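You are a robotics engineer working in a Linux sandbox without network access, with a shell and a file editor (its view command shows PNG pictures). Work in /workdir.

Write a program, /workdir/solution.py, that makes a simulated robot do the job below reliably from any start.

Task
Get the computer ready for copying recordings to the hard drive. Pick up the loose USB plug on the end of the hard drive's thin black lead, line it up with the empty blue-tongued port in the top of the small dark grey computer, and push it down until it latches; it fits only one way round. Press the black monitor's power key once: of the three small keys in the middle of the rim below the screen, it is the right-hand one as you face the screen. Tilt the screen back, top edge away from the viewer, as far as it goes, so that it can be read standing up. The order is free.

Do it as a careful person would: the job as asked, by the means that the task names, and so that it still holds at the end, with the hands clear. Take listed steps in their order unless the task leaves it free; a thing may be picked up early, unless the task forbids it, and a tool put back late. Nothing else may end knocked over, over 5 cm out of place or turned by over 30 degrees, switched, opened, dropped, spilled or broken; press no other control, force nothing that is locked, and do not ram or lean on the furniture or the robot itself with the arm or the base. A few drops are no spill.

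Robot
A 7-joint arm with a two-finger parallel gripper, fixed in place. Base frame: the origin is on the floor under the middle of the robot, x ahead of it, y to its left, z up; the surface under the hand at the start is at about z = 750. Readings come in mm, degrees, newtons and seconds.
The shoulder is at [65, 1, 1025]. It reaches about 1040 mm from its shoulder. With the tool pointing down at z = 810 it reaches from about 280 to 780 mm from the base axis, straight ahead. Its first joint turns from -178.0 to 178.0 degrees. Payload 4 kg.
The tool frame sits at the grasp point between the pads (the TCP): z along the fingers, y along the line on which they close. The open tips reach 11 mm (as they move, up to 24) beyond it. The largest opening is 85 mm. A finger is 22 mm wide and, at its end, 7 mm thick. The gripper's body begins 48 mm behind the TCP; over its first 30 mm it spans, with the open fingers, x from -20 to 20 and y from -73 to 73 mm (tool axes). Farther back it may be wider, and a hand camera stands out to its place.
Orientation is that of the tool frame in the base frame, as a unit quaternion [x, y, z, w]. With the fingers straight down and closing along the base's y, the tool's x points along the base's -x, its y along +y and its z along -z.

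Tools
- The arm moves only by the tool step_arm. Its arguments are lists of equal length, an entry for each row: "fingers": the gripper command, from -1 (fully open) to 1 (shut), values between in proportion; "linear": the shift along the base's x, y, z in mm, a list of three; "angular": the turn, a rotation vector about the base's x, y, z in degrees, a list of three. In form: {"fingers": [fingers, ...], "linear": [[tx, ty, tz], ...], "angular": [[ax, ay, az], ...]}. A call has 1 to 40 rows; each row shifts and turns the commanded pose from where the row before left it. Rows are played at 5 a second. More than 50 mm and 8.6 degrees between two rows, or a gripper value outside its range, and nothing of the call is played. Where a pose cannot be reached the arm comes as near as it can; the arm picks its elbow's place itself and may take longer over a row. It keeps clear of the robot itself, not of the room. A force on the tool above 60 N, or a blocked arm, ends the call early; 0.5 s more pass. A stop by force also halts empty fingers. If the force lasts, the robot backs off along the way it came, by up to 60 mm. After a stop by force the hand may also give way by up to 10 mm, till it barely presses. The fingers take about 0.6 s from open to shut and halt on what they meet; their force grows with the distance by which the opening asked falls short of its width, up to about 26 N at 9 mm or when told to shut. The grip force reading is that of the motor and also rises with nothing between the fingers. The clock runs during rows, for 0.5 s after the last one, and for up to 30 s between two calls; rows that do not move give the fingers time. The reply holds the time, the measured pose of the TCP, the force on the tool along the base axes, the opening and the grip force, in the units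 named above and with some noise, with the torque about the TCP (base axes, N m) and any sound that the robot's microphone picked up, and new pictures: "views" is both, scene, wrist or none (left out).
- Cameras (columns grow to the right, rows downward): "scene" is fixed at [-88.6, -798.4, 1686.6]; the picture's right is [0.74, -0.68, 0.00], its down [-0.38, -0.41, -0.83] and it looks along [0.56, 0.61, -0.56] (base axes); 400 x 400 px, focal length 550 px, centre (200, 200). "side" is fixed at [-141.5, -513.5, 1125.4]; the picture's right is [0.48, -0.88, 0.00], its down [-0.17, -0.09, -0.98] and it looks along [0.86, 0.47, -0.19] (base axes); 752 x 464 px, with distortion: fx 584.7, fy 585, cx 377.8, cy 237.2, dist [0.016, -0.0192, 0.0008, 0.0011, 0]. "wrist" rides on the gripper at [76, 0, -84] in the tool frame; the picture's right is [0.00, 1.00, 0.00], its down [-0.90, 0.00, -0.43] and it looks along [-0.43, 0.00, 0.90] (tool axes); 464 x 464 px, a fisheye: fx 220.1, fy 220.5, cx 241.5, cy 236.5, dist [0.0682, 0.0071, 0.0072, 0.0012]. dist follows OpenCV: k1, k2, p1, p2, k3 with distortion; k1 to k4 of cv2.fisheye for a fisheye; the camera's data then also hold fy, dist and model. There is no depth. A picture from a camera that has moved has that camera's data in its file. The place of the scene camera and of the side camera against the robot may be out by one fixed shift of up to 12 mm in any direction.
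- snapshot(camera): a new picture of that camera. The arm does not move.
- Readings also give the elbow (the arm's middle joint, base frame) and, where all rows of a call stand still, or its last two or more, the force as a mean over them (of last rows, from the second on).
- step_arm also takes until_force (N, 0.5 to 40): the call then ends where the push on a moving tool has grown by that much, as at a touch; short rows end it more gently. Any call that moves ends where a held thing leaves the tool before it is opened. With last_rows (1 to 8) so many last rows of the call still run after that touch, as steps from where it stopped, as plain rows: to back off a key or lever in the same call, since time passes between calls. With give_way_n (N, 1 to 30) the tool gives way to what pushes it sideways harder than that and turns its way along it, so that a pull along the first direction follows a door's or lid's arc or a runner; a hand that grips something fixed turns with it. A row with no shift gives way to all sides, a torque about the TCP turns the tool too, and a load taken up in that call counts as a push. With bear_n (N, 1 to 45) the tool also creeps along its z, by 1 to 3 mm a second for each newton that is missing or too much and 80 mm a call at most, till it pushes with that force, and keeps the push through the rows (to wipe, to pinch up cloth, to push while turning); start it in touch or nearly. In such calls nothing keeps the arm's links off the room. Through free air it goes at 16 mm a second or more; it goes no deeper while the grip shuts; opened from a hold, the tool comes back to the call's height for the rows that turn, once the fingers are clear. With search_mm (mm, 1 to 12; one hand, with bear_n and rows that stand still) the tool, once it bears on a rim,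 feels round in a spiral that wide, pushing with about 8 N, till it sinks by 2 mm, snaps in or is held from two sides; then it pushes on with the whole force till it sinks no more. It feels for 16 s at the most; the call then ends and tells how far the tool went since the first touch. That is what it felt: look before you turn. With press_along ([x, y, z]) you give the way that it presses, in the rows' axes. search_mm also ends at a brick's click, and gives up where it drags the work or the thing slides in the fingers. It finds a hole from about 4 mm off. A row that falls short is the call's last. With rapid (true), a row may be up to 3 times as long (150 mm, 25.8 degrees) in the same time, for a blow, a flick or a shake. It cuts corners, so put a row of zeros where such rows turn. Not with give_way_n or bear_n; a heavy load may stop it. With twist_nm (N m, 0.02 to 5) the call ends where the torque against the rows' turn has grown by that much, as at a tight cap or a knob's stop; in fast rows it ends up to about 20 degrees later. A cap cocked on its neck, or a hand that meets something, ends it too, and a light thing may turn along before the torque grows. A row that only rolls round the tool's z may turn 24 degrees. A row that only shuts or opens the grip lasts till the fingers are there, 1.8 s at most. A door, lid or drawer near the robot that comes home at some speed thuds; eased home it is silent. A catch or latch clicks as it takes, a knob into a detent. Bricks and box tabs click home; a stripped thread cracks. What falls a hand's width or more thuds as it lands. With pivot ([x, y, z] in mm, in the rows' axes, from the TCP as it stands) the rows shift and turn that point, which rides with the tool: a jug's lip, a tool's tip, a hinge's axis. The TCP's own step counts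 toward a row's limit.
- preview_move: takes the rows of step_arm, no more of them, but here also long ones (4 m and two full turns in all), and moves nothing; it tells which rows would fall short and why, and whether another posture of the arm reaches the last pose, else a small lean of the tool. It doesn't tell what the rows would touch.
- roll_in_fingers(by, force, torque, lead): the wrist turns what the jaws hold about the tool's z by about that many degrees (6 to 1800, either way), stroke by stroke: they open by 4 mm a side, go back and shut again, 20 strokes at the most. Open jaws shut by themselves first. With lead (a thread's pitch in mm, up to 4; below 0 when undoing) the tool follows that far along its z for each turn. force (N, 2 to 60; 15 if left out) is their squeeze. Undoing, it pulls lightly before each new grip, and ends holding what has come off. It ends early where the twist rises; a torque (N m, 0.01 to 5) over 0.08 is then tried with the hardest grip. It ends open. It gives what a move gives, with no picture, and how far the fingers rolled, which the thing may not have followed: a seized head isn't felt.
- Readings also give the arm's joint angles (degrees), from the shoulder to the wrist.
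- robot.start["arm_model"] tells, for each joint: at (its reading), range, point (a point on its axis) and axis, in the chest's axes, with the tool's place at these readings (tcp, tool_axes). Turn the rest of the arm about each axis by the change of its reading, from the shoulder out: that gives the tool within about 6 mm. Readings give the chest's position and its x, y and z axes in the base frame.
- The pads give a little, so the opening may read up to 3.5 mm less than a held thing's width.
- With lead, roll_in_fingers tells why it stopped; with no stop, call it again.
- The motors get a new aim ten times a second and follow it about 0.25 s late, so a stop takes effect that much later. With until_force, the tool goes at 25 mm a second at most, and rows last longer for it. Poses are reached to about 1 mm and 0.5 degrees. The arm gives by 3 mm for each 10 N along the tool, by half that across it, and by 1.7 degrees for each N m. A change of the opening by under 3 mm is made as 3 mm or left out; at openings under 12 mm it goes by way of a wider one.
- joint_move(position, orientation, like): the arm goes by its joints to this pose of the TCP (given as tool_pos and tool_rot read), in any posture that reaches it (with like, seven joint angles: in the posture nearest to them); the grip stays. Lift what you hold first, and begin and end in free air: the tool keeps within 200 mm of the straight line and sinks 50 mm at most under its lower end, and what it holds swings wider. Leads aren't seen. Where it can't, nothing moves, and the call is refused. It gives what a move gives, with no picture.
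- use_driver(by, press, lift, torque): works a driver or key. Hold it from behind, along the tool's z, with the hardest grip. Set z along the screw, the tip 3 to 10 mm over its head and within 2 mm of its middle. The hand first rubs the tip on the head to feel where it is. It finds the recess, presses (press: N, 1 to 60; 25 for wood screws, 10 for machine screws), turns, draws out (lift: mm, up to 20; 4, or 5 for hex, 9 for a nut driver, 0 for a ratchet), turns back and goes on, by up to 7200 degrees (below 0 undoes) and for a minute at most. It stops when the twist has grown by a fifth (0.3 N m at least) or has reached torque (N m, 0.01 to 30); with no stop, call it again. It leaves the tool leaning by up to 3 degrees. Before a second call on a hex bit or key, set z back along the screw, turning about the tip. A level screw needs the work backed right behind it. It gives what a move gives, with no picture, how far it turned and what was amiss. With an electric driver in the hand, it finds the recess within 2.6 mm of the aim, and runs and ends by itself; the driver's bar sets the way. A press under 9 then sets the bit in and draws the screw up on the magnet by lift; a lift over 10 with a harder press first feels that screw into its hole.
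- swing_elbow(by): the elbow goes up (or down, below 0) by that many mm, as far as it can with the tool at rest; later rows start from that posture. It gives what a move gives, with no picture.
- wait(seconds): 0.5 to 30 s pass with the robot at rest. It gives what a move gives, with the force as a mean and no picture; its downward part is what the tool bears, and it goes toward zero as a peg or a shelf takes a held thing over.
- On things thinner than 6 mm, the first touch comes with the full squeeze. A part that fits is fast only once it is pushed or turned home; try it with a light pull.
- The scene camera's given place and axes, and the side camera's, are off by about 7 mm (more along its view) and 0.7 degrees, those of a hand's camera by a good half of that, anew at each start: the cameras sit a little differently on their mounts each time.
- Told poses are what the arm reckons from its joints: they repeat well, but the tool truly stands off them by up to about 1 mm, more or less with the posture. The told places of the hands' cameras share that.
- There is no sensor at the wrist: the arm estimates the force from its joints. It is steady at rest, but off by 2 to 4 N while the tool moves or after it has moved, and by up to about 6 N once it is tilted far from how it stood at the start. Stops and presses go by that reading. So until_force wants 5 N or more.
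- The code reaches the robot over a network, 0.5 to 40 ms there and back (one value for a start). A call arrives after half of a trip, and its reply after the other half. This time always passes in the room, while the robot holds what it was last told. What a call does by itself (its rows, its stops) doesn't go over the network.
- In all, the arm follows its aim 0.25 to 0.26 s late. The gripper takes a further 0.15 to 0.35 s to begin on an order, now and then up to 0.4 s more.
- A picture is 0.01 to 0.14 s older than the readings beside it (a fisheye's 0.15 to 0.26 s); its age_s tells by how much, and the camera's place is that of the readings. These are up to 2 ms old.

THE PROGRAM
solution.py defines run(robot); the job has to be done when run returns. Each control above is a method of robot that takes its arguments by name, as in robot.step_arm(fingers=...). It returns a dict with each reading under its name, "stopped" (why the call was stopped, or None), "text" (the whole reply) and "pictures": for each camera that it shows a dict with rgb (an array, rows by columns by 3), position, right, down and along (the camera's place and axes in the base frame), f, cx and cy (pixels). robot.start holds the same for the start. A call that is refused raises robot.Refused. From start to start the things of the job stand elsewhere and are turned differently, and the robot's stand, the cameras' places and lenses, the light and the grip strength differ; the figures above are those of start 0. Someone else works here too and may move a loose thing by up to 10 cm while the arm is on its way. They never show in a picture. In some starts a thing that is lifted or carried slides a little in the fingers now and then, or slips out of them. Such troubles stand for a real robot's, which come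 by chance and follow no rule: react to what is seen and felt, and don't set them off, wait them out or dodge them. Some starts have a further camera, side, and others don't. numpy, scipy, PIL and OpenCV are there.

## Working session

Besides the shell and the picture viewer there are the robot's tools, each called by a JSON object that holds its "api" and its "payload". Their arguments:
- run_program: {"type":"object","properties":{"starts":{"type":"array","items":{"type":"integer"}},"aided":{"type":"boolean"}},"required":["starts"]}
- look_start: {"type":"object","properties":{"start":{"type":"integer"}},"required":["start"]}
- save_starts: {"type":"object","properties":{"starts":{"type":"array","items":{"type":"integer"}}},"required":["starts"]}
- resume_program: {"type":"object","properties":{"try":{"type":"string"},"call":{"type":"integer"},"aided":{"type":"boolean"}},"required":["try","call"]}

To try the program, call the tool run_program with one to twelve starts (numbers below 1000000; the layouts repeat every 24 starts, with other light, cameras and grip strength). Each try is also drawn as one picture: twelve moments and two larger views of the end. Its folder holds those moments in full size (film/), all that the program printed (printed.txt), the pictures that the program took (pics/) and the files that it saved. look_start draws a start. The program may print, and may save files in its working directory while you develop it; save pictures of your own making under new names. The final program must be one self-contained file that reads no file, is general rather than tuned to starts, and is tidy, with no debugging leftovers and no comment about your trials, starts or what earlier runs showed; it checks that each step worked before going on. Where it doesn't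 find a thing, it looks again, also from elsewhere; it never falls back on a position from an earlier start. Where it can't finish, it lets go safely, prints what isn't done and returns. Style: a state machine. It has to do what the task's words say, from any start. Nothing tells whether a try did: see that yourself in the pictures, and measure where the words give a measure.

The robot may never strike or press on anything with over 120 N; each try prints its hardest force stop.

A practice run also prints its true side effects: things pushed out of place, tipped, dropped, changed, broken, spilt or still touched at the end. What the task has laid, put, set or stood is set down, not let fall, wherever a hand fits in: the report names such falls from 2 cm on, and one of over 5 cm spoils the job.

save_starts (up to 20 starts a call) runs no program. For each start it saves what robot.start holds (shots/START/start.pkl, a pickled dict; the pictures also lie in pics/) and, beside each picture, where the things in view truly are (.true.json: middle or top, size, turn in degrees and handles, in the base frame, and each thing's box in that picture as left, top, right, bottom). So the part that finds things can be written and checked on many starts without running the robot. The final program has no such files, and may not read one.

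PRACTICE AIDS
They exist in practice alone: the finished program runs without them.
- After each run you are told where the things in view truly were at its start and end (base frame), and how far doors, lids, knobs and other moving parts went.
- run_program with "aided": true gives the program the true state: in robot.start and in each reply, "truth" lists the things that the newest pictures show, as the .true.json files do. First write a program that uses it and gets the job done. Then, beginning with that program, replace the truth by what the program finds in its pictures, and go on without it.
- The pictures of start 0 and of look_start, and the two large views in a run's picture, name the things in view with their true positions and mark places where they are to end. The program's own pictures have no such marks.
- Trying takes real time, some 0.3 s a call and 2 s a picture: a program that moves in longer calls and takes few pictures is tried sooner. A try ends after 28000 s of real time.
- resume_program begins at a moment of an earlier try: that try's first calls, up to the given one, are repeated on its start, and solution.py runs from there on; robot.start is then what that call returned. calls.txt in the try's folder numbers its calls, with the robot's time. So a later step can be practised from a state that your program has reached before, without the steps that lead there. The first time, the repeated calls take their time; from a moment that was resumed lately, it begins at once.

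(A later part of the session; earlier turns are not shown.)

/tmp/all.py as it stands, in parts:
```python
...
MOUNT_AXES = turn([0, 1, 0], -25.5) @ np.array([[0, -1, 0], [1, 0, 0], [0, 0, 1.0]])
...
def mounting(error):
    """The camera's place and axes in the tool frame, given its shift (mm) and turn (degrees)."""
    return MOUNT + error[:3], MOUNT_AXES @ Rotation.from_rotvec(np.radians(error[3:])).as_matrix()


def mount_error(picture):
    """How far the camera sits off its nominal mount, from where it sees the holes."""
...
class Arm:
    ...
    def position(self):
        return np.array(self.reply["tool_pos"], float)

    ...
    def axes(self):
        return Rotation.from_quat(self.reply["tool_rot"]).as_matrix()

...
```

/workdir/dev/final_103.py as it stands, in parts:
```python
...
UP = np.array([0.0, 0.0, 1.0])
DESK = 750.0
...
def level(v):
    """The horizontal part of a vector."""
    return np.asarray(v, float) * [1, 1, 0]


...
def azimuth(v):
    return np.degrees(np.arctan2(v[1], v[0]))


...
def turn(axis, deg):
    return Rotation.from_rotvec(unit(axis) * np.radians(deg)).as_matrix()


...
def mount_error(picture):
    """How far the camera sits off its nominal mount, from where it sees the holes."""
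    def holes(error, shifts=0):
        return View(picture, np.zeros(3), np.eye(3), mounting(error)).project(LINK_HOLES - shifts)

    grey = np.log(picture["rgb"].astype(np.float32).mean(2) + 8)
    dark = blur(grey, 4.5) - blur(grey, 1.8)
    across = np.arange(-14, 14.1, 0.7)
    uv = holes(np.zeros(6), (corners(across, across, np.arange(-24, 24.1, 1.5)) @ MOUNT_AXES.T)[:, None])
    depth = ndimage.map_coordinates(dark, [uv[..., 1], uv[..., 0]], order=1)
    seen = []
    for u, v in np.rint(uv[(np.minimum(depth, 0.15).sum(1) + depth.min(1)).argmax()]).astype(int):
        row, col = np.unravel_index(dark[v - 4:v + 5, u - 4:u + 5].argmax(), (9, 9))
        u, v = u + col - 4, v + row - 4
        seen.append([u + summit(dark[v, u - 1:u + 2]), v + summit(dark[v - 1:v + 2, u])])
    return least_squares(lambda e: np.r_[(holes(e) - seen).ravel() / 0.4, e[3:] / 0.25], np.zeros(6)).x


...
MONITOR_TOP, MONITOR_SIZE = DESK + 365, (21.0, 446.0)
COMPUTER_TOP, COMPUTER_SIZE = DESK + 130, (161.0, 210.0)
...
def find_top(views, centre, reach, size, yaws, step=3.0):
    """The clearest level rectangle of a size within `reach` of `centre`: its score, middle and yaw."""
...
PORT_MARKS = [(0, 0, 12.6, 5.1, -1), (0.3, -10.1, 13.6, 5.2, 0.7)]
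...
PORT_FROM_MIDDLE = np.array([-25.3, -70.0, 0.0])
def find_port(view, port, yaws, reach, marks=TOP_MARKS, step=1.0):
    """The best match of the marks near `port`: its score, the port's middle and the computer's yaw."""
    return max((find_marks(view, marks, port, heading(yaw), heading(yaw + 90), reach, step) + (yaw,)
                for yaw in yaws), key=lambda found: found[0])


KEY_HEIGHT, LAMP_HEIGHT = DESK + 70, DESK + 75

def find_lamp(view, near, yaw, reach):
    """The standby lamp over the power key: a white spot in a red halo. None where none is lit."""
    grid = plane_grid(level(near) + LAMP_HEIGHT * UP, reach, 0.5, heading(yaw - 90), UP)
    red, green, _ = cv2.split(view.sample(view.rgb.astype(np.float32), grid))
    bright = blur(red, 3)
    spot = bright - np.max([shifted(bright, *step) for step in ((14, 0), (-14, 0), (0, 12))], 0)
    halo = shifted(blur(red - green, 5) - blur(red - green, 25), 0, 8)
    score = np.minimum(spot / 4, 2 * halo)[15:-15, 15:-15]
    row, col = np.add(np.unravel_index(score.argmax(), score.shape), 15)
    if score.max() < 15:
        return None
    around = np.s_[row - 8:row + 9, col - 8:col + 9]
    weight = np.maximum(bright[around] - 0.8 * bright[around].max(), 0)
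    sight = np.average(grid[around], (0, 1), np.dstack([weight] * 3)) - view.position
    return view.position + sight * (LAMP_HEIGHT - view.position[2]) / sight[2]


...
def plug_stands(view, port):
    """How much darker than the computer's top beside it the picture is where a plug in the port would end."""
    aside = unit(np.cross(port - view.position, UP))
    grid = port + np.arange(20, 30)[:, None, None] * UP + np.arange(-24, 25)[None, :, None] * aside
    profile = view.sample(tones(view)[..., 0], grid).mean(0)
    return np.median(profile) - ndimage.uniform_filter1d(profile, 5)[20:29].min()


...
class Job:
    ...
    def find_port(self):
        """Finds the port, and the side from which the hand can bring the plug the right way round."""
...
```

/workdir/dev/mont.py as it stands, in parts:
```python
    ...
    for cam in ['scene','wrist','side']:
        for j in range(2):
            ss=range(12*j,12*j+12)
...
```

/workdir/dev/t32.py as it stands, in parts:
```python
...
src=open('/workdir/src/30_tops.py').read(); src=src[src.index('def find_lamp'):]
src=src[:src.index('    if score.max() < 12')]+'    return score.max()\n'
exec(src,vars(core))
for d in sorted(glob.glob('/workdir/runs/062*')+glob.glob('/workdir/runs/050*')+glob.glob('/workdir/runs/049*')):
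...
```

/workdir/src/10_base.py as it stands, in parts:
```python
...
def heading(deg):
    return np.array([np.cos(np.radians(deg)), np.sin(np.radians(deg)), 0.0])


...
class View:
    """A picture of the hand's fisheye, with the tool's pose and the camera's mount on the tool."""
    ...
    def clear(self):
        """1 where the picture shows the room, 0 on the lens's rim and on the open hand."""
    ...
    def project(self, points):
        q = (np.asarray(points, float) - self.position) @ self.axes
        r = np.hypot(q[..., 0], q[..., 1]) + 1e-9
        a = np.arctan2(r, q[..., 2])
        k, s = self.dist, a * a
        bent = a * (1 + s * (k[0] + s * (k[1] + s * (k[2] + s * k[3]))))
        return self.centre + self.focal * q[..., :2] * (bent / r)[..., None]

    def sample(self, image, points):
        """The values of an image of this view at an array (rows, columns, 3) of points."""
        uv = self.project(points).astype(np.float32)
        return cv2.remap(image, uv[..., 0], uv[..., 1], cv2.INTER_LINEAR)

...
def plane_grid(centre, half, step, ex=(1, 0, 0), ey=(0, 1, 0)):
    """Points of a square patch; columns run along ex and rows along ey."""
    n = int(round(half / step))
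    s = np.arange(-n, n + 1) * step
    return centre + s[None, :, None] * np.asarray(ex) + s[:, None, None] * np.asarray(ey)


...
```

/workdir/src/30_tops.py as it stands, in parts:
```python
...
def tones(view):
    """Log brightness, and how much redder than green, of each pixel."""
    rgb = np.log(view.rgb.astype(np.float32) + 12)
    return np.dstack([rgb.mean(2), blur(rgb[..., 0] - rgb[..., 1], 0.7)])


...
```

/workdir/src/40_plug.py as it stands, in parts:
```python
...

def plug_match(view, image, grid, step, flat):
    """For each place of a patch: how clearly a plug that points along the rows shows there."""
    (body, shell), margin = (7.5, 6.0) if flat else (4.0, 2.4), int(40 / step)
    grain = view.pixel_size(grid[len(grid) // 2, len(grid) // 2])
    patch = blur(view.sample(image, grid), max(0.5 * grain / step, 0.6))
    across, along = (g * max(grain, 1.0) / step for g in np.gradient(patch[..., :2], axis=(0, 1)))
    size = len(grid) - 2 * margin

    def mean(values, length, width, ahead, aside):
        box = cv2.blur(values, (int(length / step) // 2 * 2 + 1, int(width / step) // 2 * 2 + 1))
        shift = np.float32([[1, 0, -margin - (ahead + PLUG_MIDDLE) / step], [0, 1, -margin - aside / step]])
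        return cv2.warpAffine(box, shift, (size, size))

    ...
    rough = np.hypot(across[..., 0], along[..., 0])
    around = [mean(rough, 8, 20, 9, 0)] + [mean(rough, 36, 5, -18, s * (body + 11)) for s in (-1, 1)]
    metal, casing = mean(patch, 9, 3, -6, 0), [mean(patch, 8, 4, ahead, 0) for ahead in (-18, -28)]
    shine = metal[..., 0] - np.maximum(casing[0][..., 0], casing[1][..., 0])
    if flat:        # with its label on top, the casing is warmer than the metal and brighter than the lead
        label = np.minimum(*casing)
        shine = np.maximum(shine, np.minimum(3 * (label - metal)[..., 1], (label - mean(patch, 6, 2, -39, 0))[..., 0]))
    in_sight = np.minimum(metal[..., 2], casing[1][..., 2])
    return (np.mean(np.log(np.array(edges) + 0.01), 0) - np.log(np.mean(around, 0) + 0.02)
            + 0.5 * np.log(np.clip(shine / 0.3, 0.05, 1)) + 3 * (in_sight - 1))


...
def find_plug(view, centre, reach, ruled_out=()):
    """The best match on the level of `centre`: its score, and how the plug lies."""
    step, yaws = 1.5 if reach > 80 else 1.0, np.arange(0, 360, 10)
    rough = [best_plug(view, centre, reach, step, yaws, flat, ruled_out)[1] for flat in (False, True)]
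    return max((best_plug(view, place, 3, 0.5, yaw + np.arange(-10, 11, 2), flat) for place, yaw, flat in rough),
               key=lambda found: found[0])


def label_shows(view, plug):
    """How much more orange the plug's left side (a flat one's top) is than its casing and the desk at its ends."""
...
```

View /workdir/view/s48245.png

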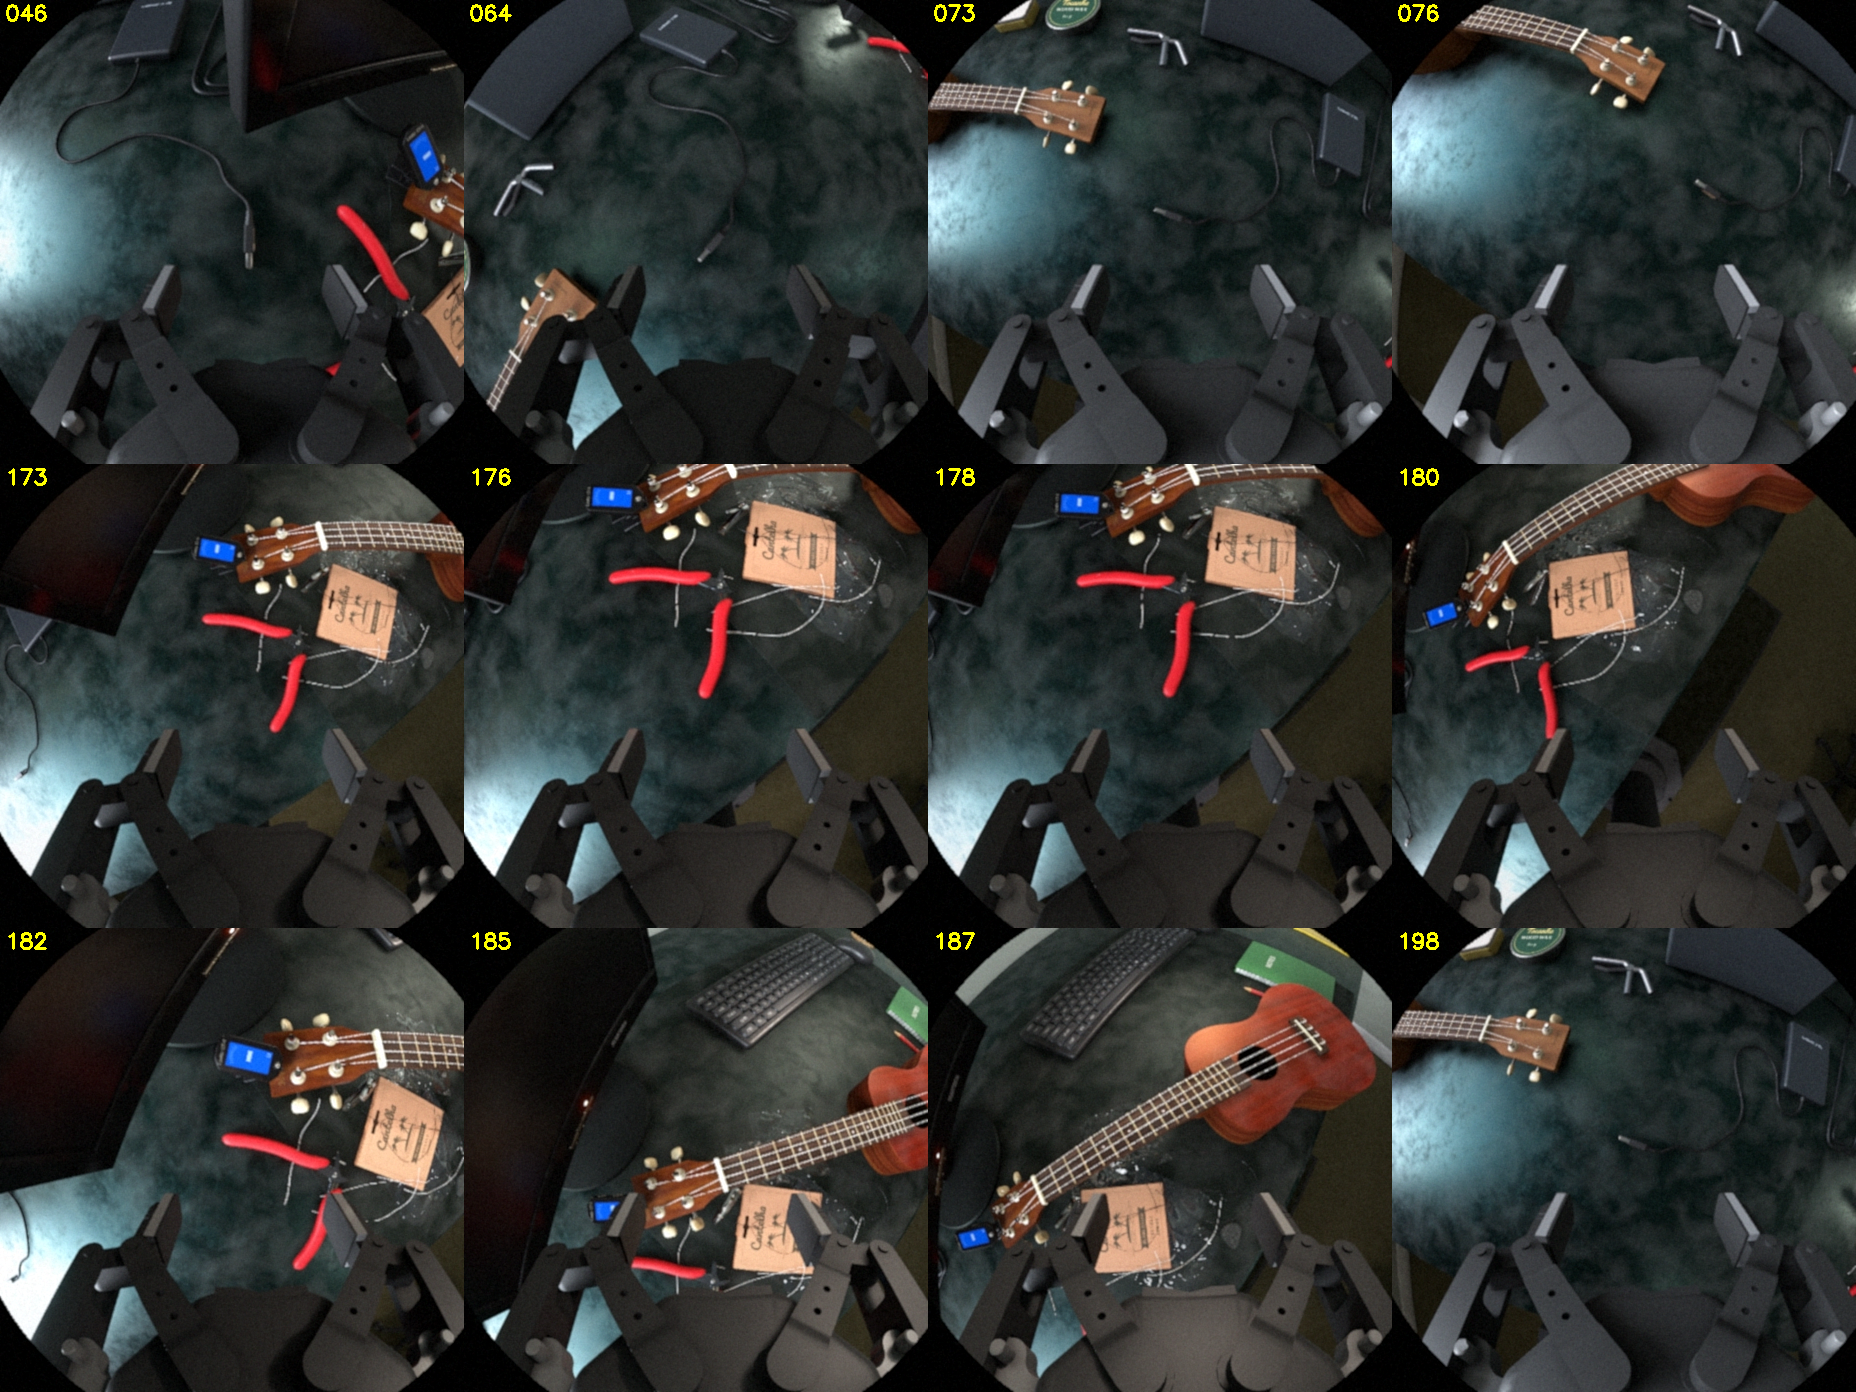

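```bash
cd /workdir && cat dev/core.py && cat > dev/pv.py <<'E'
"""Views from a run's saved pictures."""
import json, glob, os, sys, numpy as np, cv2
sys.path.insert(0, "/workdir/dev")
def load(S, path, mount=None):
    j = json.load(open(path[:-4] + ".json"))
    j["rgb"] = cv2.imread(path)[..., ::-1].copy()
    cam = np.column_stack([j["right"], j["down"], j["along"]])
    u, _, vt = np.linalg.svd(cam); cam = u @ vt
    tool = cam @ S.MOUNT_AXES.T
    tcp = np.array(j["position"]) - tool @ S.MOUNT
    return S.View(j, tcp, tool, mount if mount is not None else S.mounting(np.zeros(6)))
def views(S, run):
    paths = sorted(glob.glob(f"/workdir/runs/{run}/pics/*_wrist.png"))
    mount = S.mounting(np.median([S.mount_error(load(S, p).picture) for p in paths[1:5]], 0))
    return {os.path.basename(p)[:3]: load(S, p, mount) for p in paths}
E
cat > dev/t50.py <<'E'
import sys; sys.path.insert(0,"/workdir/dev")
import numpy as np, pv, final_103 as S
V = pv.views(S, "103_start48245")
for n in V:
    v = V[n]
    if not 60 < int(n) < 220: continue
    c = np.array([490., 150, 750])
    uv = v.project(c)
    if not (0 < uv[0] < 464 and 0 < uv[1] < 464) or np.linalg.norm(v.position - c) > 450: continue
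    s, p = S.find_plug(v, c, 60)
    print(n, round(s, 2), p.place.round(0), p.yaw, p.flat, "dist", np.linalg.norm(v.position - p.place).round(), "label", round(S.label_shows(v, p), 2))
E
python3 dev/t50.py
```

```text
"""Loads the pieces in src/ as one namespace (dev only)."""
import glob as _g
for _f in sorted(_g.glob('/workdir/src/*.py')): exec(compile(open(_f).read(),_f,'exec'))
064 1.11 [499. 139. 750.] 86 False dist 230.0 label -0.0
073 1.11 [499. 141. 750.] 84 False dist 274.0 label 0.0
076 0.97 [498. 142. 750.] 84 False dist 291.0 label 0.13
078 1.54 [498. 139. 750.] 84 False dist 290.0 label -0.0
081 1.17 [499. 140. 750.] 86 False dist 225.0 label -0.01
083 0.93 [508. 142. 750.] 104 False dist 291.0 label -0.0
086 0.18 [509. 190. 750.] 78 False dist 294.0 label -0.01
088 0.36 [493. 167. 750.] 114 True dist 309.0 label -0.05
091 -2.07 [491. 167. 750.] 322 False dist 347.0 label 0.01
093 1.76 [498. 135. 750.] 86 False dist 380.0 label -0.01
097 -2.5 [521. 206. 750.] 8 True dist 356.0 label 0.01
134 1.1 [499. 141. 750.] 84 False dist 275.0 label -0.02
136 0.11 [448. 152. 750.] 78 False dist 293.0 label 0.01
139 1.01 [498. 143. 750.] 84 False dist 291.0 label 0.11
141 1.66 [498. 139. 750.] 84 False dist 290.0 label -0.0
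143 1.17 [499. 141. 750.] 86 False dist 224.0 label -0.01
146 0.92 [508. 143. 750.] 108 False dist 290.0 label 0.01
148 0.46 [493. 167. 750.] 114 True dist 308.0 label -0.08
150 -2.03 [490. 166. 750.] 328 False dist 347.0 label -0.02
153 1.8 [498. 135. 750.] 84 False dist 380.0 label -0.02
164 -2.56 [516. 216. 750.] 40 False dist 349.0 label -0.0
198 1.21 [499. 140. 750.] 84 False dist 275.0 label 0.0
200 1.23 [499. 140. 750.] 86 False dist 224.0 label 0.0
202 1.28 [496. 140. 750.] 82 False dist 261.0 label 0.18
204 1.28 [496. 140. 750.] 82 False dist 262.0 label 0.19
208 1.34 [498. 140. 750.] 86 False dist 174.0 label -0.01
```

```bash
cd /workdir && cat > dev/t51.py <<'E'
import sys; sys.path.insert(0,"/workdir/dev")
import numpy as np, pv, final_103 as S, copy, cv2
V = pv.views(S, "103_start48245")
c = np.array([490., 150, 750])
for group in (("073","134","198"),("076","139"),("081","143","200"),("202","204")):
    print([V[n].position.round(1).tolist() for n in group])
    v = copy.copy(V[group[0]]); v.rgb = np.mean([V[n].rgb for n in group], 0)
    print(group, [round(S.find_plug(V[n], c, 60)[0],2) for n in group], "avg", round(S.find_plug(v, c, 60)[0],2),
          "noise", np.std(V[group[0]].rgb[120:200,200:300].astype(float)-V[group[1]].rgb[120:200,200:300],(0,1))/1.41, V[group[0]].rgb[120:200,200:300].mean((0,1)))
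ims=[]
for n in ("064","073","076","081","202","208"):
    v=V[n]; g=S.plane_grid(np.array([498.,140,765]),45,0.3,S.heading(85),S.heading(175))
    ims.append(np.clip(v.sample(v.rgb,g)*2.0,0,255).astype(np.uint8)[...,::-1])
cv2.imwrite("view/p.png",np.vstack([np.hstack(ims[:3]),np.hstack(ims[3:])]))
E
python3 dev/t51.py; nproc; ls runs | sed 's/_start.*//' | sort | uniq -c | awk '$1>=4{printf "%s:%s ", $2, $1}'
```

```text
[[487.3, 140.7, 1024.2], [486.8, 140.4, 1024.6], [487.6, 140.6, 1024.4]]
('073', '134', '198') [np.float64(1.11), np.float64(1.1), np.float64(1.21)] avg 1.25 noise [2.48718268 2.47214068 2.48839263] [33.492    45.458625 44.23725 ]
[[430.5, 214.6, 1024.2], [431.2, 214.5, 1024.2]]
('076', '139') [np.float64(0.97), np.float64(1.01)] avg 1.11 noise [2.47655228 2.48030567 2.46229256] [35.96325  48.559875 47.844375]
[[494.5, 143.2, 974.7], [494.6, 144.0, 974.1], [495.3, 146.5, 974.1]]
('081', '143', '200') [np.float32(1.17), np.float32(1.17), np.float32(1.23)] avg 1.25 noise [2.42625336 2.41921443 2.43783346] [33.501625 45.3885   44.429375]
[[380.8, 150.5, 984.5], [380.8, 150.5, 984.6]]
('202', '204') [np.float64(1.28), np.float64(1.28)] avg 1.39 noise [2.43836553 2.4200825  2.45522081] [32.99125  44.716625 43.9795  ]
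2
030:12 033:10 040:4 043:8 050:12 061:12 071:12 081:6 084:12 085:12 086:12 094:12 103:12 
```

View /workdir/view/p.png

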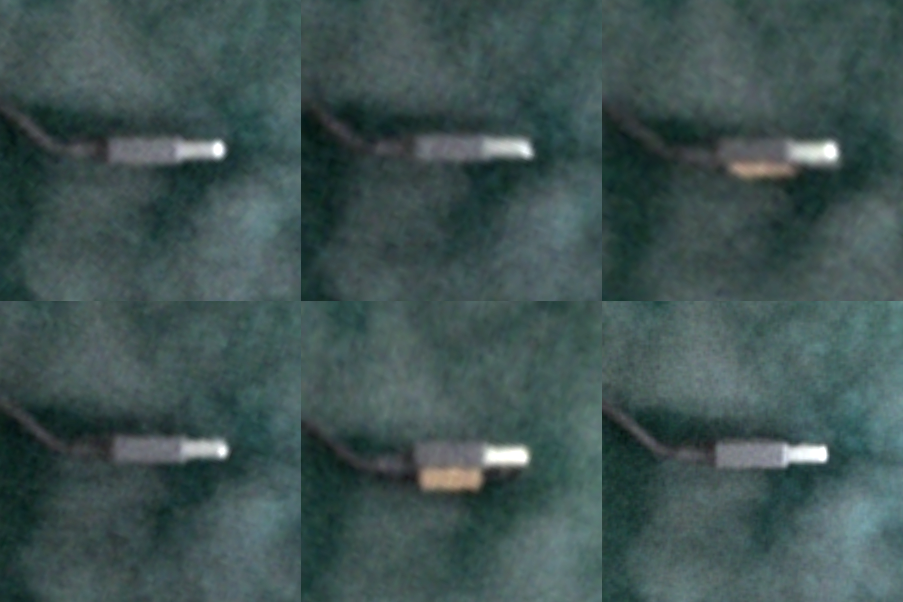

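```bash
cd /workdir && cat > dev/t52.py <<'E'
"""Top candidates of find_plug in every desk picture of the recent runs."""
import os; os.environ["OMP_NUM_THREADS"]="1"; os.environ["OPENBLAS_NUM_THREADS"]="1"
import sys, glob, pickle, time; sys.path.insert(0,"/workdir/dev")
import numpy as np, pv, final_103 as S, cv2
cv2.setNumThreads(1)
from multiprocessing import Pool
def one(run):
    V = pv.views(S, run); out = []
    for k, n in enumerate(V):
        v = V[n]
        if k < 7 or k > 16 or v.position[2] > 1120: continue
        ray = v.axes[:, 2]
        if ray[2] > -0.75: continue
        c = v.position + ray * (750 - v.position[2]) / ray[2]
        ruled, cands = [], []
        for _ in range(3):
            s, p = S.find_plug(v, c, 130, ruled)
            ruled.append(p.place); cands.append((float(s), p.place, p.yaw, p.flat, float(S.label_shows(v, p))))
        out.append((n, v.position, cands))
    return run, out
if __name__ == "__main__":
    runs = sorted(os.path.basename(d) for r in ("061","071","084","085","086","094","103") for d in glob.glob(f"/workdir/runs/{r}_*"))
    t = time.time()
    with Pool(2) as P: res = dict(P.map(one, runs, 1))
    pickle.dump(res, open("/workdir/dev/cands.pkl", "wb")); print(len(res), time.time() - t)
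E
timeout 570 python3 dev/t52.py
```

```text
(no output)
```

```bash
cd /workdir && ls -la dev/cands.pkl; python3 - <<'E'
import re
s=open('dev/t52.py').read()
s=s.replace('''    with Pool(2) as P: res = dict(P.map(one, runs, 1))
    pickle.dump(res, open("/workdir/dev/cands.pkl", "wb")); print(len(res), time.time() - t)''','''    res = {}
    with Pool(2) as P:
        for run, out in P.imap_unordered(one, runs[::-1]):
            res[run] = out; pickle.dump(res, open("/workdir/dev/cands.pkl", "wb")); print(len(res), time.time() - t, flush=True)''').replace("range(3)","range(2)")
open('dev/t52.py','w').write(s)
E
python3 dev/t52.py > dev/t52.log 2>&1; tail -1 dev/t52.log
```

```text
84 540.1433715820312ls: cannot access 'dev/cands.pkl': No such file or directory
```

```bash
cd /workdir && cat > dev/t53.py <<'E'
import pickle, numpy as np
R = pickle.load(open("/workdir/dev/cands.pkl","rb"))
true0, true1, false = [], [], []
for run, out in sorted(R.items()):
    # consensus places: candidates over 1.0 that recur
    c = [(n, *x) for n, pos, cs in out for x in cs]
    row = []
    for n, pos, cs in out:
        row.append(f"{n}:" + "/".join(f"{x[0]:.2f}" for x in cs) + f"@{cs[0][1][0]:.0f},{cs[0][1][1]:.0f}")
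    if run[:3] in ("103","094"): print(run[4:], " ".join(row))
E
python3 dev/t53.py | cut -c1-260 | head -26
```

```text
start24000 031:1.67/0.56@445,-157 035:1.79/0.80@444,-159 039:0.20/-0.02@528,70 045:1.86/0.73@444,-157 063:1.86/0.29@452,157 067:0.95/0.49@444,161 071:1.87/0.27@451,159
start24050 033:2.09/0.86@444,-160 038:2.22/1.22@444,-161 042:0.50/-0.13@524,60 049:2.40/0.90@444,-160 073:2.18/0.75@419,141 080:1.68/0.77@411,145 090:2.43/0.95@418,143
start24099 032:1.92/1.03@443,-159 037:1.88/1.11@442,-160 041:0.15/-0.10@253,173 049:2.00/0.83@443,-159 068:1.96/0.57@416,142 076:1.56/0.43@408,146 085:2.08/0.61@416,143
start24149 028:1.86/0.54@444,-208 032:1.98/1.24@443,-209 036:0.90/0.60@555,281 043:2.20/1.01@444,-208 062:1.86/0.78@500,142 064:1.49/0.67@493,145 068:2.19/0.63@498,142
start24199 030:1.63/0.90@445,-158 035:1.65/1.02@443,-160 039:1.61/1.13@442,-166 045:0.44/0.37@528,63 052:1.80/0.79@444,-160 070:1.80/0.56@452,157 074:1.00/0.57@444,159 078:1.91/0.57@452,158
start24249 032:1.66/0.78@444,-156 036:1.85/1.20@443,-158 040:0.48/0.22@527,64 046:1.94/0.94@443,-158 064:1.81/0.73@417,143 068:1.48/0.87@409,144 077:2.02/0.27@416,144
start24300 031:1.84/1.04@236,-458 034:2.04/1.19@235,-460 038:0.26/0.09@439,-358 042:2.24/1.00@235,-460 060:2.22/0.64@461,-238 065:1.89/0.62@458,-236 069:2.42/0.23@461,-237
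start24352 031:1.68/0.86@443,-158 035:1.74/1.09@443,-159 039:0.46/-0.02@518,61 044:1.86/0.72@444,-159 062:1.87/0.65@416,143 071:1.52/0.57@413,145 080:2.08/0.72@415,144
start24401 033:1.97/1.11@443,-159 037:2.16/1.15@443,-160 041:0.49/0.08@522,60 048:2.18/0.94@444,-159 066:2.13/0.79@417,142 074:1.72/0.78@410,143 084:2.43/0.87@416,143
start24450 033:1.54/1.15@441,43 036:1.48/1.01@440,42 040:1.36/1.34@440,37 045:0.42/0.35@202,278 049:1.55/0.79@441,43 073:1.45/0.35@363,318 078:0.84/0.50@349,316 082:1.68/0.24@362,318
start24501 027:1.42/0.50@443,-207 031:1.55/0.91@443,-210 035:1.56/1.18@442,-216 041:0.18/-0.05@512,-18 047:1.67/0.82@443,-209 067:1.69/0.61@428,94 075:1.28/0.44@420,98 084:1.79/0.63@427,95
start24551 028:1.77/0.55@202,-496 031:2.01/0.97@201,-496 033:0.61/0.46@216,-152 037:2.15/0.84@201,-496 055:1.96/0.77@354,-264 063:0.90/0.85@174,-175 068:2.14/0.48@354,-262
start48000 031:1.82/1.14@441,-159 035:2.05/1.33@441,-159 039:0.62/0.18@525,61 045:2.08/1.17@442,-159 063:1.93/0.66@414,141 071:1.44/0.62@408,143 080:2.03/0.63@414,143
start48049 029:1.85/0.82@441,-159 034:2.00/1.14@442,-160 038:0.47/-0.08@515,57 043:2.01/0.86@443,-160 061:2.03/0.80@417,143 070:1.64/0.79@410,142 079:2.21/0.79@416,143
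start48098 033:1.71/0.84@442,-158 038:1.67/1.12@442,-159 042:1.50/1.21@442,-166 049:0.57/0.29@520,60 057:1.84/0.95@443,-159 075:1.77/0.66@416,145 082:1.45/0.73@408,146 091:2.02/0.63@415,145
start48147 031:1.89/0.86@441,-159 035:2.10/1.14@442,-159 039:0.54/0.11@521,60 044:2.24/0.90@443,-158 062:2.10/0.89@416,141 071:1.74/0.65@413,142 080:2.36/0.96@415,142
start48196 029:1.90/0.89@442,-159 033:2.21/1.13@441,-160 038:0.07/-0.05@253,175 045:2.24/0.98@443,-160 064:2.26/0.91@416,142 072:1.93/0.80@414,145 081:2.40/0.92@415,143
start48245 026:1.17/0.45@444,-207 030:1.32/1.01@443,-208 034:1.19/1.07@441,-216 039:0.35/0.32@532,13 046:1.38/0.95@444,-208 064:0.89/1.12@605,261 073:1.11/0.94@499,141 076:0.97/0.57@498,142 078:1.54/0.46@498,139 081:1.16/0.76@499,140
start48294 030:1.80/0.60@443,-207 034:1.99/1.21@443,-209 038:0.15/0.41@249,126 044:2.28/0.95@444,-209 062:2.08/0.74@428,97 070:1.88/0.92@427,100 079:2.29/1.00@428,98
start48343 033:1.61/0.96@443,-159 038:1.74/1.02@443,-159 042:0.43/-0.06@515,58 049:1.81/0.79@443,-159 067:1.79/0.61@417,141 075:1.58/0.74@409,141 084:1.96/0.71@415,142
start48392 029:1.69/1.09@442,-159 034:1.90/1.14@443,-160 038:0.52/0.32@526,62 043:1.96/0.87@443,-159 061:1.91/0.51@417,141 069:1.63/0.87@413,144 079:2.08/0.65@415,141
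start48441 034:1.83/0.80@443,-157 040:1.96/1.06@443,-158 044:0.61/0.18@516,61 051:2.22/0.93@442,-157 069:1.99/0.79@416,144 078:1.69/0.71@412,146 087:2.28/0.35@415,145
start48490 030:1.69/0.96@443,-159 034:1.72/1.20@443,-160 038:0.38/0.24@525,62 043:1.84/0.96@443,-158 061:1.92/0.34@452,156 065:0.97/0.50@442,163 070:2.08/0.72@450,157
start48539 029:1.75/0.92@442,-157 033:1.79/0.97@442,-159 038:0.20/0.20@526,73 045:1.87/0.87@442,-158 063:1.80/0.60@452,159 067:1.08/0.49@442,163 071:1.87/0.71@450,159
```

```bash
cd /workdir && cat > dev/t53.py <<'E'
import pickle, numpy as np
R = pickle.load(open("/workdir/dev/cands.pkl","rb"))
rows=[]
for run, out in sorted(R.items()):
    best=[max(cs,key=lambda x:x[0]) for n,pos,cs in out]
    rows.append((best[0][0], run, " ".join(f"{b[0]:.2f}" for b in best)))
for r in sorted(rows)[:16]: print(r[1], r[2])
print(np.percentile([r[0] for r in rows],[5,25,50,75,95]))
E
python3 dev/t53.py
```

```text
103_start48245 1.17 1.32 1.19 0.35 1.38 1.12 1.11 0.97 1.54 1.16
061_start237 1.28 1.37 1.53 0.89 1.46 1.38 1.12 1.67
071_start282 1.29 1.25 1.23 0.32 1.33 1.25 1.04 1.39
071_start252 1.33 1.50 1.29 0.45 1.60 1.45 1.20 1.60
061_start230 1.33 1.53 1.29 0.76 1.55 1.39 1.34 1.60
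084_start301 1.40 1.34 1.20 0.29 1.53 1.32 1.15 1.52
085_start319 1.42 1.58 1.51 0.33 1.68 1.65 1.38 1.88
094_start24501 1.42 1.55 1.56 0.18 1.67 1.69 1.28 1.79
085_start312 1.44 1.65 1.49 0.12 1.68 1.82 1.58 2.00
085_start324 1.47 1.67 1.29 0.49 1.83 1.58 1.03 1.67
085_start334 1.49 1.74 0.24 1.89 1.76 1.08 1.99
071_start255 1.52 1.69 1.35 0.37 1.74 1.72 1.34 1.84
071_start263 1.53 1.80 0.29 1.95 1.65 0.88 1.93
094_start24450 1.54 1.48 1.36 0.42 1.55 1.45 0.84 1.68
071_start256 1.54 1.74 0.47 1.90 1.80 1.36 1.96
086_start12119 1.58 1.76 0.60 1.95 1.86 1.04 2.14
[1.33931029 1.61391685 1.71495503 1.84271217 2.03233788]
```

```bash
cd /workdir && cat > dev/t54.py <<'E'
import sys, pickle, inspect; sys.path.insert(0,"/workdir/dev")
import numpy as np, pv, final_103 as S, cv2
src = inspect.getsource(S.plug_match).replace("def plug_match","def terms")
src = src[:src.index("    return (np.mean(np.log")] + "    m=size//2\n    return [e[m,m] for e in edges], np.mean(around,0)[m,m], shine[m,m], patch[len(patch)//2,len(patch)//2,0]\n"
exec(src, S.__dict__)
R = pickle.load(open("/workdir/dev/cands.pkl","rb"))
print("tip neck rear | body shell sleeve | body shell sleeve | around shine")
ims=[]
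for run in ("103_start48245","061_start237","071_start282","071_start252","061_start230","084_start301","103_start48196","103_start48000"):
    V = pv.views(S, run); row=[]
    for n,pos,cs in [R[run][0], R[run][1], R[run][-1]]:
        s,place,yaw,flat,_ = max(cs,key=lambda x:x[0]); v=V[n]
        g=S.plane_grid(place+15*S.UP, 3+80*0.5, 0.5, S.heading(yaw), S.heading(yaw+90))
        e,a,sh,br=S.terms(v,np.dstack([S.tones(v),v.clear()]),g,0.5,flat)
        print(run,n,f"{s:.2f}",np.round(np.array(e)*100).astype(int),f"{a*100:.1f} {sh:.2f} {np.exp(br)-12:.0f}")
        g=S.plane_grid(place+15*S.UP, 40, 0.5, S.heading(yaw), S.heading(yaw+90))
        row.append(np.clip(v.sample(v.rgb,g)*1.6,0,255).astype(np.uint8)[...,::-1])
    ims.append(np.vstack(row))
cv2.imwrite("view/p.png",np.hstack(ims))
E
python3 dev/t54.py
```

```text
tip neck rear | body shell sleeve | body shell sleeve | around shine
103_start48245 026 1.17 [26 23  6 13 42 29 22 21 28] 4.8 0.68 55
103_start48245 030 1.32 [30 19  9 29 23 34 22 36 30] 4.7 0.47 52
103_start48245 081 1.16 [34  8 18 32 34 19 27 41  7] 5.0 0.42 56
061_start237 030 1.28 [41 23  6 11 24 19 21 35 28] 4.0 0.92 48
061_start237 034 1.37 [27 33  6 28 40 31 18 26 22] 4.2 0.83 46
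061_start237 078 1.67 [41 33 11 39 53 30 42 68 32] 4.8 0.96 40
071_start282 033 1.29 [26 25  5 26 30 41 20 26 31] 4.6 0.51 48
071_start282 036 1.25 [45 17  3 30 25 40 19 39 22] 4.7 0.54 48
071_start282 079 1.39 [49 14 15 26 21 31 41 74 26] 5.4 0.53 45
071_start252 033 1.33 [25 13  2 14 41  6 18  3 36] 3.2 0.58 48
071_start252 036 1.50 [30 24  5 26 28 39 17 25 21] 3.1 0.52 50
071_start252 081 1.60 [47  8 17 39 29 25 30 42 32] 3.6 0.45 57
061_start230 031 1.33 [38 23  9 26 29 16 19 44 35] 4.6 0.73 46
061_start230 035 1.53 [44 24  9 27 31 25 22 44 33] 4.0 0.77 50
061_start230 078 1.60 [82 24 16 42 57 39 40 77 30] 6.3 0.59 48
084_start301 030 1.40 [37 24 12 14 35 26 24 32 26] 4.2 0.78 54
084_start301 035 1.34 [23 18  5 33 31 49 28 48 28] 4.9 0.52 59
084_start301 077 1.52 [49 22 29 47 47 17 55 59 31] 6.2 0.65 45
103_start48196 029 1.90 [66 50  3 22 58 21 34 67 35] 2.8 0.94 50
103_start48196 033 2.21 [70 37  5 43 64 40 34 71 34] 2.2 0.90 54
103_start48196 081 2.40 [116  36  12  64  78  47  50  98  48] 2.8 0.79 55
103_start48000 031 1.82 [63 37  7 13 47 33 38 52 34] 3.1 0.88 43
103_start48000 035 2.05 [59 36  5 41 62 57 32 53 32] 2.7 0.70 47
103_start48000 080 2.03 [55 19 28 72 82 38 45 97 43] 4.3 0.46 45
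```

View /workdir/view/p.png

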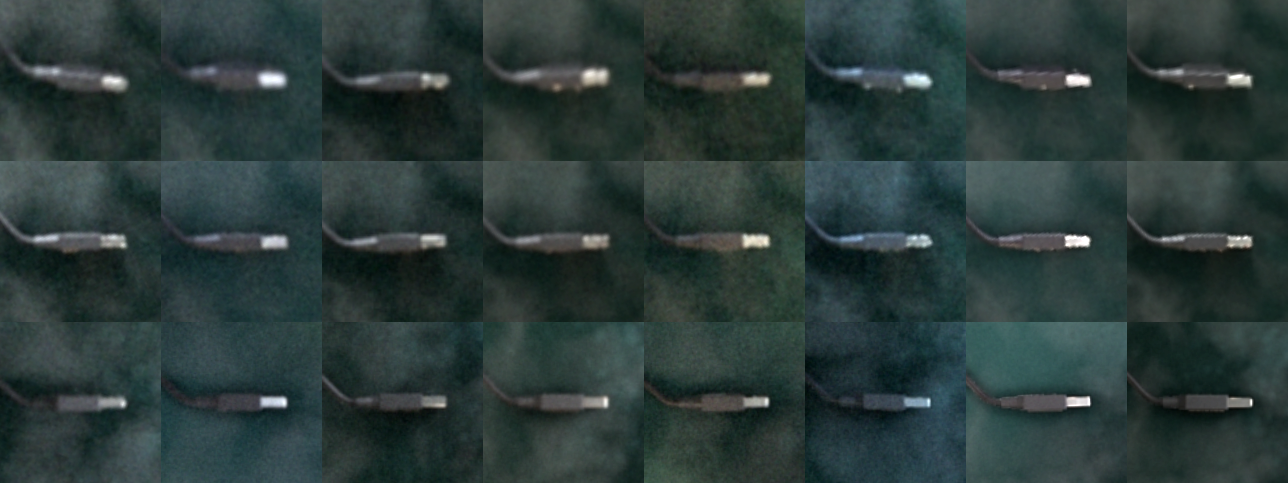

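```bash
cd /workdir && cat > dev/t55.py <<'E'
"""Margins of the other vision checks in recent runs."""
import os; os.environ["OMP_NUM_THREADS"]="1"; os.environ["OPENBLAS_NUM_THREADS"]="1"
import sys, glob, pickle, time, json, inspect; sys.path.insert(0,"/workdir/dev")
import numpy as np, pv, final_103 as S, cv2
from final_103 import *
cv2.setNumThreads(1)
from multiprocessing import Pool
src = inspect.getsource(S.find_lamp).replace("def find_lamp","def lamp_score")
exec(src[:src.index("    row, col")] + "    return score.max()\n", S.__dict__)
def one(run):
    V = list(pv.views(S, run).values()); sv = V[1:5]
    scene = json.load(open(f"/workdir/runs/{run}/pics/000_scene.json")); sight=np.array(scene["along"])
    ahead = azimuth(scene["position"] + sight * (DESK + 100 - scene["position"][2]) / sight[2])
    middle, reach = 600 * heading(ahead), 625
    cs, cp, cy = find_top(sv, middle + COMPUTER_TOP * UP, reach, COMPUTER_SIZE, np.arange(0, 180, 3))
    _, place, yaw = find_top(sv, middle + MONITOR_TOP * UP, reach, MONITOR_SIZE, np.arange(0,180,1.5))
    ms, place, yaw = find_top(sv, place, 12, MONITOR_SIZE, yaw + np.arange(-2, 2.1, 0.25), 1.5)
    facing = yaw if heading(yaw) @ place > 0 else yaw + 180
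    screen = level(place) - 11.5 * heading(facing)
    def fit(view, comp, yaws): return max([find_port(view, comp + turn(UP, y) @ PORT_FROM_MIDDLE, y + np.arange(-4, 4.1, 1), 50) for y in yaws], key=lambda f: f[0])
    ps, port, py = fit(V[5], cp, (cy, cy + 180))
    ps2, port2, _ = find_port(V[6], port, [py], 8, PORT_MARKS, 0.25)
    ps3 = fit(V[-6], port - turn(UP, py) @ PORT_FROM_MIDDLE, [py])[0]
    st = plug_stands(V[-5], port2)
    ms2 = find_top(V[-4:-2], place, 12, MONITOR_SIZE, yaw + np.arange(-2, 2.1, 0.25), 1.5)[0]
    key = screen - 3 * heading(facing) + 3 * heading(facing - 90) + KEY_HEIGHT * UP
    l1, l2 = (S.lamp_score(v, key, facing, 30) for v in V[-2:])
    return run, (cs, ms, ps, ps2, ps3, st, ms2, l1, l2)
if __name__ == "__main__":
    R = pickle.load(open("/workdir/dev/cands.pkl","rb"))
    runs = sorted(R, key=lambda r: max(c[0] for c in R[r][0][2]))
    runs = runs[:16] + runs[-4:]
    print("limits: computer .38 monitor .33 port .65 close .8 held .25 stands .15 monitor .33 lamp 15")
    with Pool(2) as P:
        for run, out in P.imap(one, runs): print(run, " ".join(f"{x:.2f}" for x in out), flush=True)
E
python3 dev/t55.py
```

```text
limits: computer .38 monitor .33 port .65 close .8 held .25 stands .15 monitor .33 lamp 15
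103_start48245 0.63 0.42 0.85 0.95 0.64 0.64 0.53 30.18 3.81
061_start237 0.48 0.38 0.73 0.92 0.48 0.51 0.47 28.14 2.53
071_start282 0.59 0.47 0.76 0.93 0.28 0.38 0.26 5.13 0.72
071_start252 0.61 0.50 0.83 0.93 0.22 0.73 0.48 2.41 0.00
061_start230 0.62 0.51 0.84 0.92 0.70 0.56 0.51 31.58 3.19
084_start301 0.56 0.36 0.82 0.90 0.50 0.59 0.33 1.84 0.00
085_start319 0.67 0.52 0.84 0.95 0.69 0.57 0.50 27.88 2.06
094_start24501 0.48 0.36 0.70 0.92 0.40 0.44 0.48 32.82 4.75
085_start312 0.60 0.54 0.85 0.95 0.74 0.63 0.53 35.97 2.59
085_start324 0.59 0.55 0.83 0.95 0.50 1.05 0.51 31.67 2.70
085_start334 0.42 0.43 0.76 0.94 0.47 0.64 0.42 27.31 4.06
071_start255 0.55 0.51 0.82 0.93 0.31 0.51 0.35 4.03 0.25
071_start263 0.59 0.47 0.88 0.94 0.33 0.67 0.49 2.88 0.00
094_start24450 0.64 0.47 0.87 0.95 0.54 0.82 0.51 31.20 2.34
071_start256 0.52 0.49 0.86 0.94 0.42 0.55 0.35 3.24 0.94
086_start12119 0.56 0.45 0.81 0.94 0.51 0.86 0.43 33.14 3.78
061_start218 0.55 0.48 0.92 0.93 0.63 0.64 0.50 33.65 4.74
084_start295 0.60 0.52 0.88 0.94 0.56 0.75 0.37 2.49 0.51
094_start24050 0.57 0.52 0.90 0.94 0.63 0.44 0.50 27.69 2.80
085_start327 0.49 0.43 0.84 0.95 0.62 0.49 0.47 32.24 3.01
```

```bash
cd /workdir && cat > dev/t56.py <<'E'
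import sys; sys.path.insert(0,"/workdir/dev")
import numpy as np, pv, final_103 as S
V = pv.views(S, "103_start48245")
for n, v in V.items():
    if not 70 < int(n) < 125: continue
    ray = v.axes[:, 2]; c = v.position + ray * (750 - v.position[2]) / ray[2]
    ruled=[np.array([498.,140,750])]; out=[]
    for _ in range(2):
        s, p = S.find_plug(v, c, 190, ruled); ruled.append(p.place)
        out.append(f"{s:.2f}@{p.place[0]:.0f},{p.place[1]:.0f} {'F' if p.flat else 'e'} L{S.label_shows(v,p):.2f}")
    print(n, v.position.round(), out)
E
python3 dev/t56.py
```

```text
073 [ 487.  141. 1024.] ['1.11@565,299 F L0.03', '1.07@567,333 e L-0.09']
076 [ 431.  215. 1024.] ['0.88@558,281 F L-0.03', '0.80@569,329 e L-0.05']
078 [ 479.   48. 1024.] ['0.99@559,281 F L-0.19', '0.84@606,262 e L0.01']
081 [494. 143. 975.] ['1.10@565,300 F L0.04', '0.86@607,263 e L0.11']
083 [ 604.  154. 1024.] ['1.19@623,341 F L-0.08', '1.00@634,319 F L-0.14']
086 [619. 346. 974.] ['0.89@719,225 e L0.01', '0.81@543,307 F L-0.12']
088 [ 548.  299. 1024.] ['0.82@556,312 F L-0.16', '0.89@718,222 e L0.02']
091 [ 623.    0. 1024.] ['1.05@729,179 e L-0.02', '0.80@724,-72 e L0.01']
093 [ 464. -126. 1025.] ['1.10@466,-302 F L-0.06', '1.10@407,-307 e L-0.34']
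097 [ 457.  425. 1024.] ['0.82@648,306 F L-0.03', '0.80@597,326 e L0.02']
099 [ 721.   56. 1154.] ['0.84@961,166 F L-0.01', '0.78@865,162 F L0.01']
107 [ 388. -283. 1025.] ['1.32@319,-295 F L-0.05', '1.19@461,-306 F L-0.09']
109 [ 322. -289.  974.] ['1.33@319,-296 F L-0.03', '1.04@462,-306 F L-0.06']
111 [ 323. -289.  984.] ['1.28@318,-294 F L-0.02', '0.98@461,-306 F L-0.06']
114 [ 462. -300.  975.] ['1.14@464,-306 F L-0.07', '1.18@325,-291 F L-0.00']
116 [ 263. -402. 1024.] ['1.19@461,-308 F L-0.04', '0.90@399,-360 F L-0.09']
119 [ 457. -423. 1024.] ['0.84@535,-426 F L-0.06', '0.84@664,-385 F L-0.05']
121 [ 339. -522. 1024.] ['0.87@316,-492 e L-0.12', '0.61@418,-693 e L-0.08']
```

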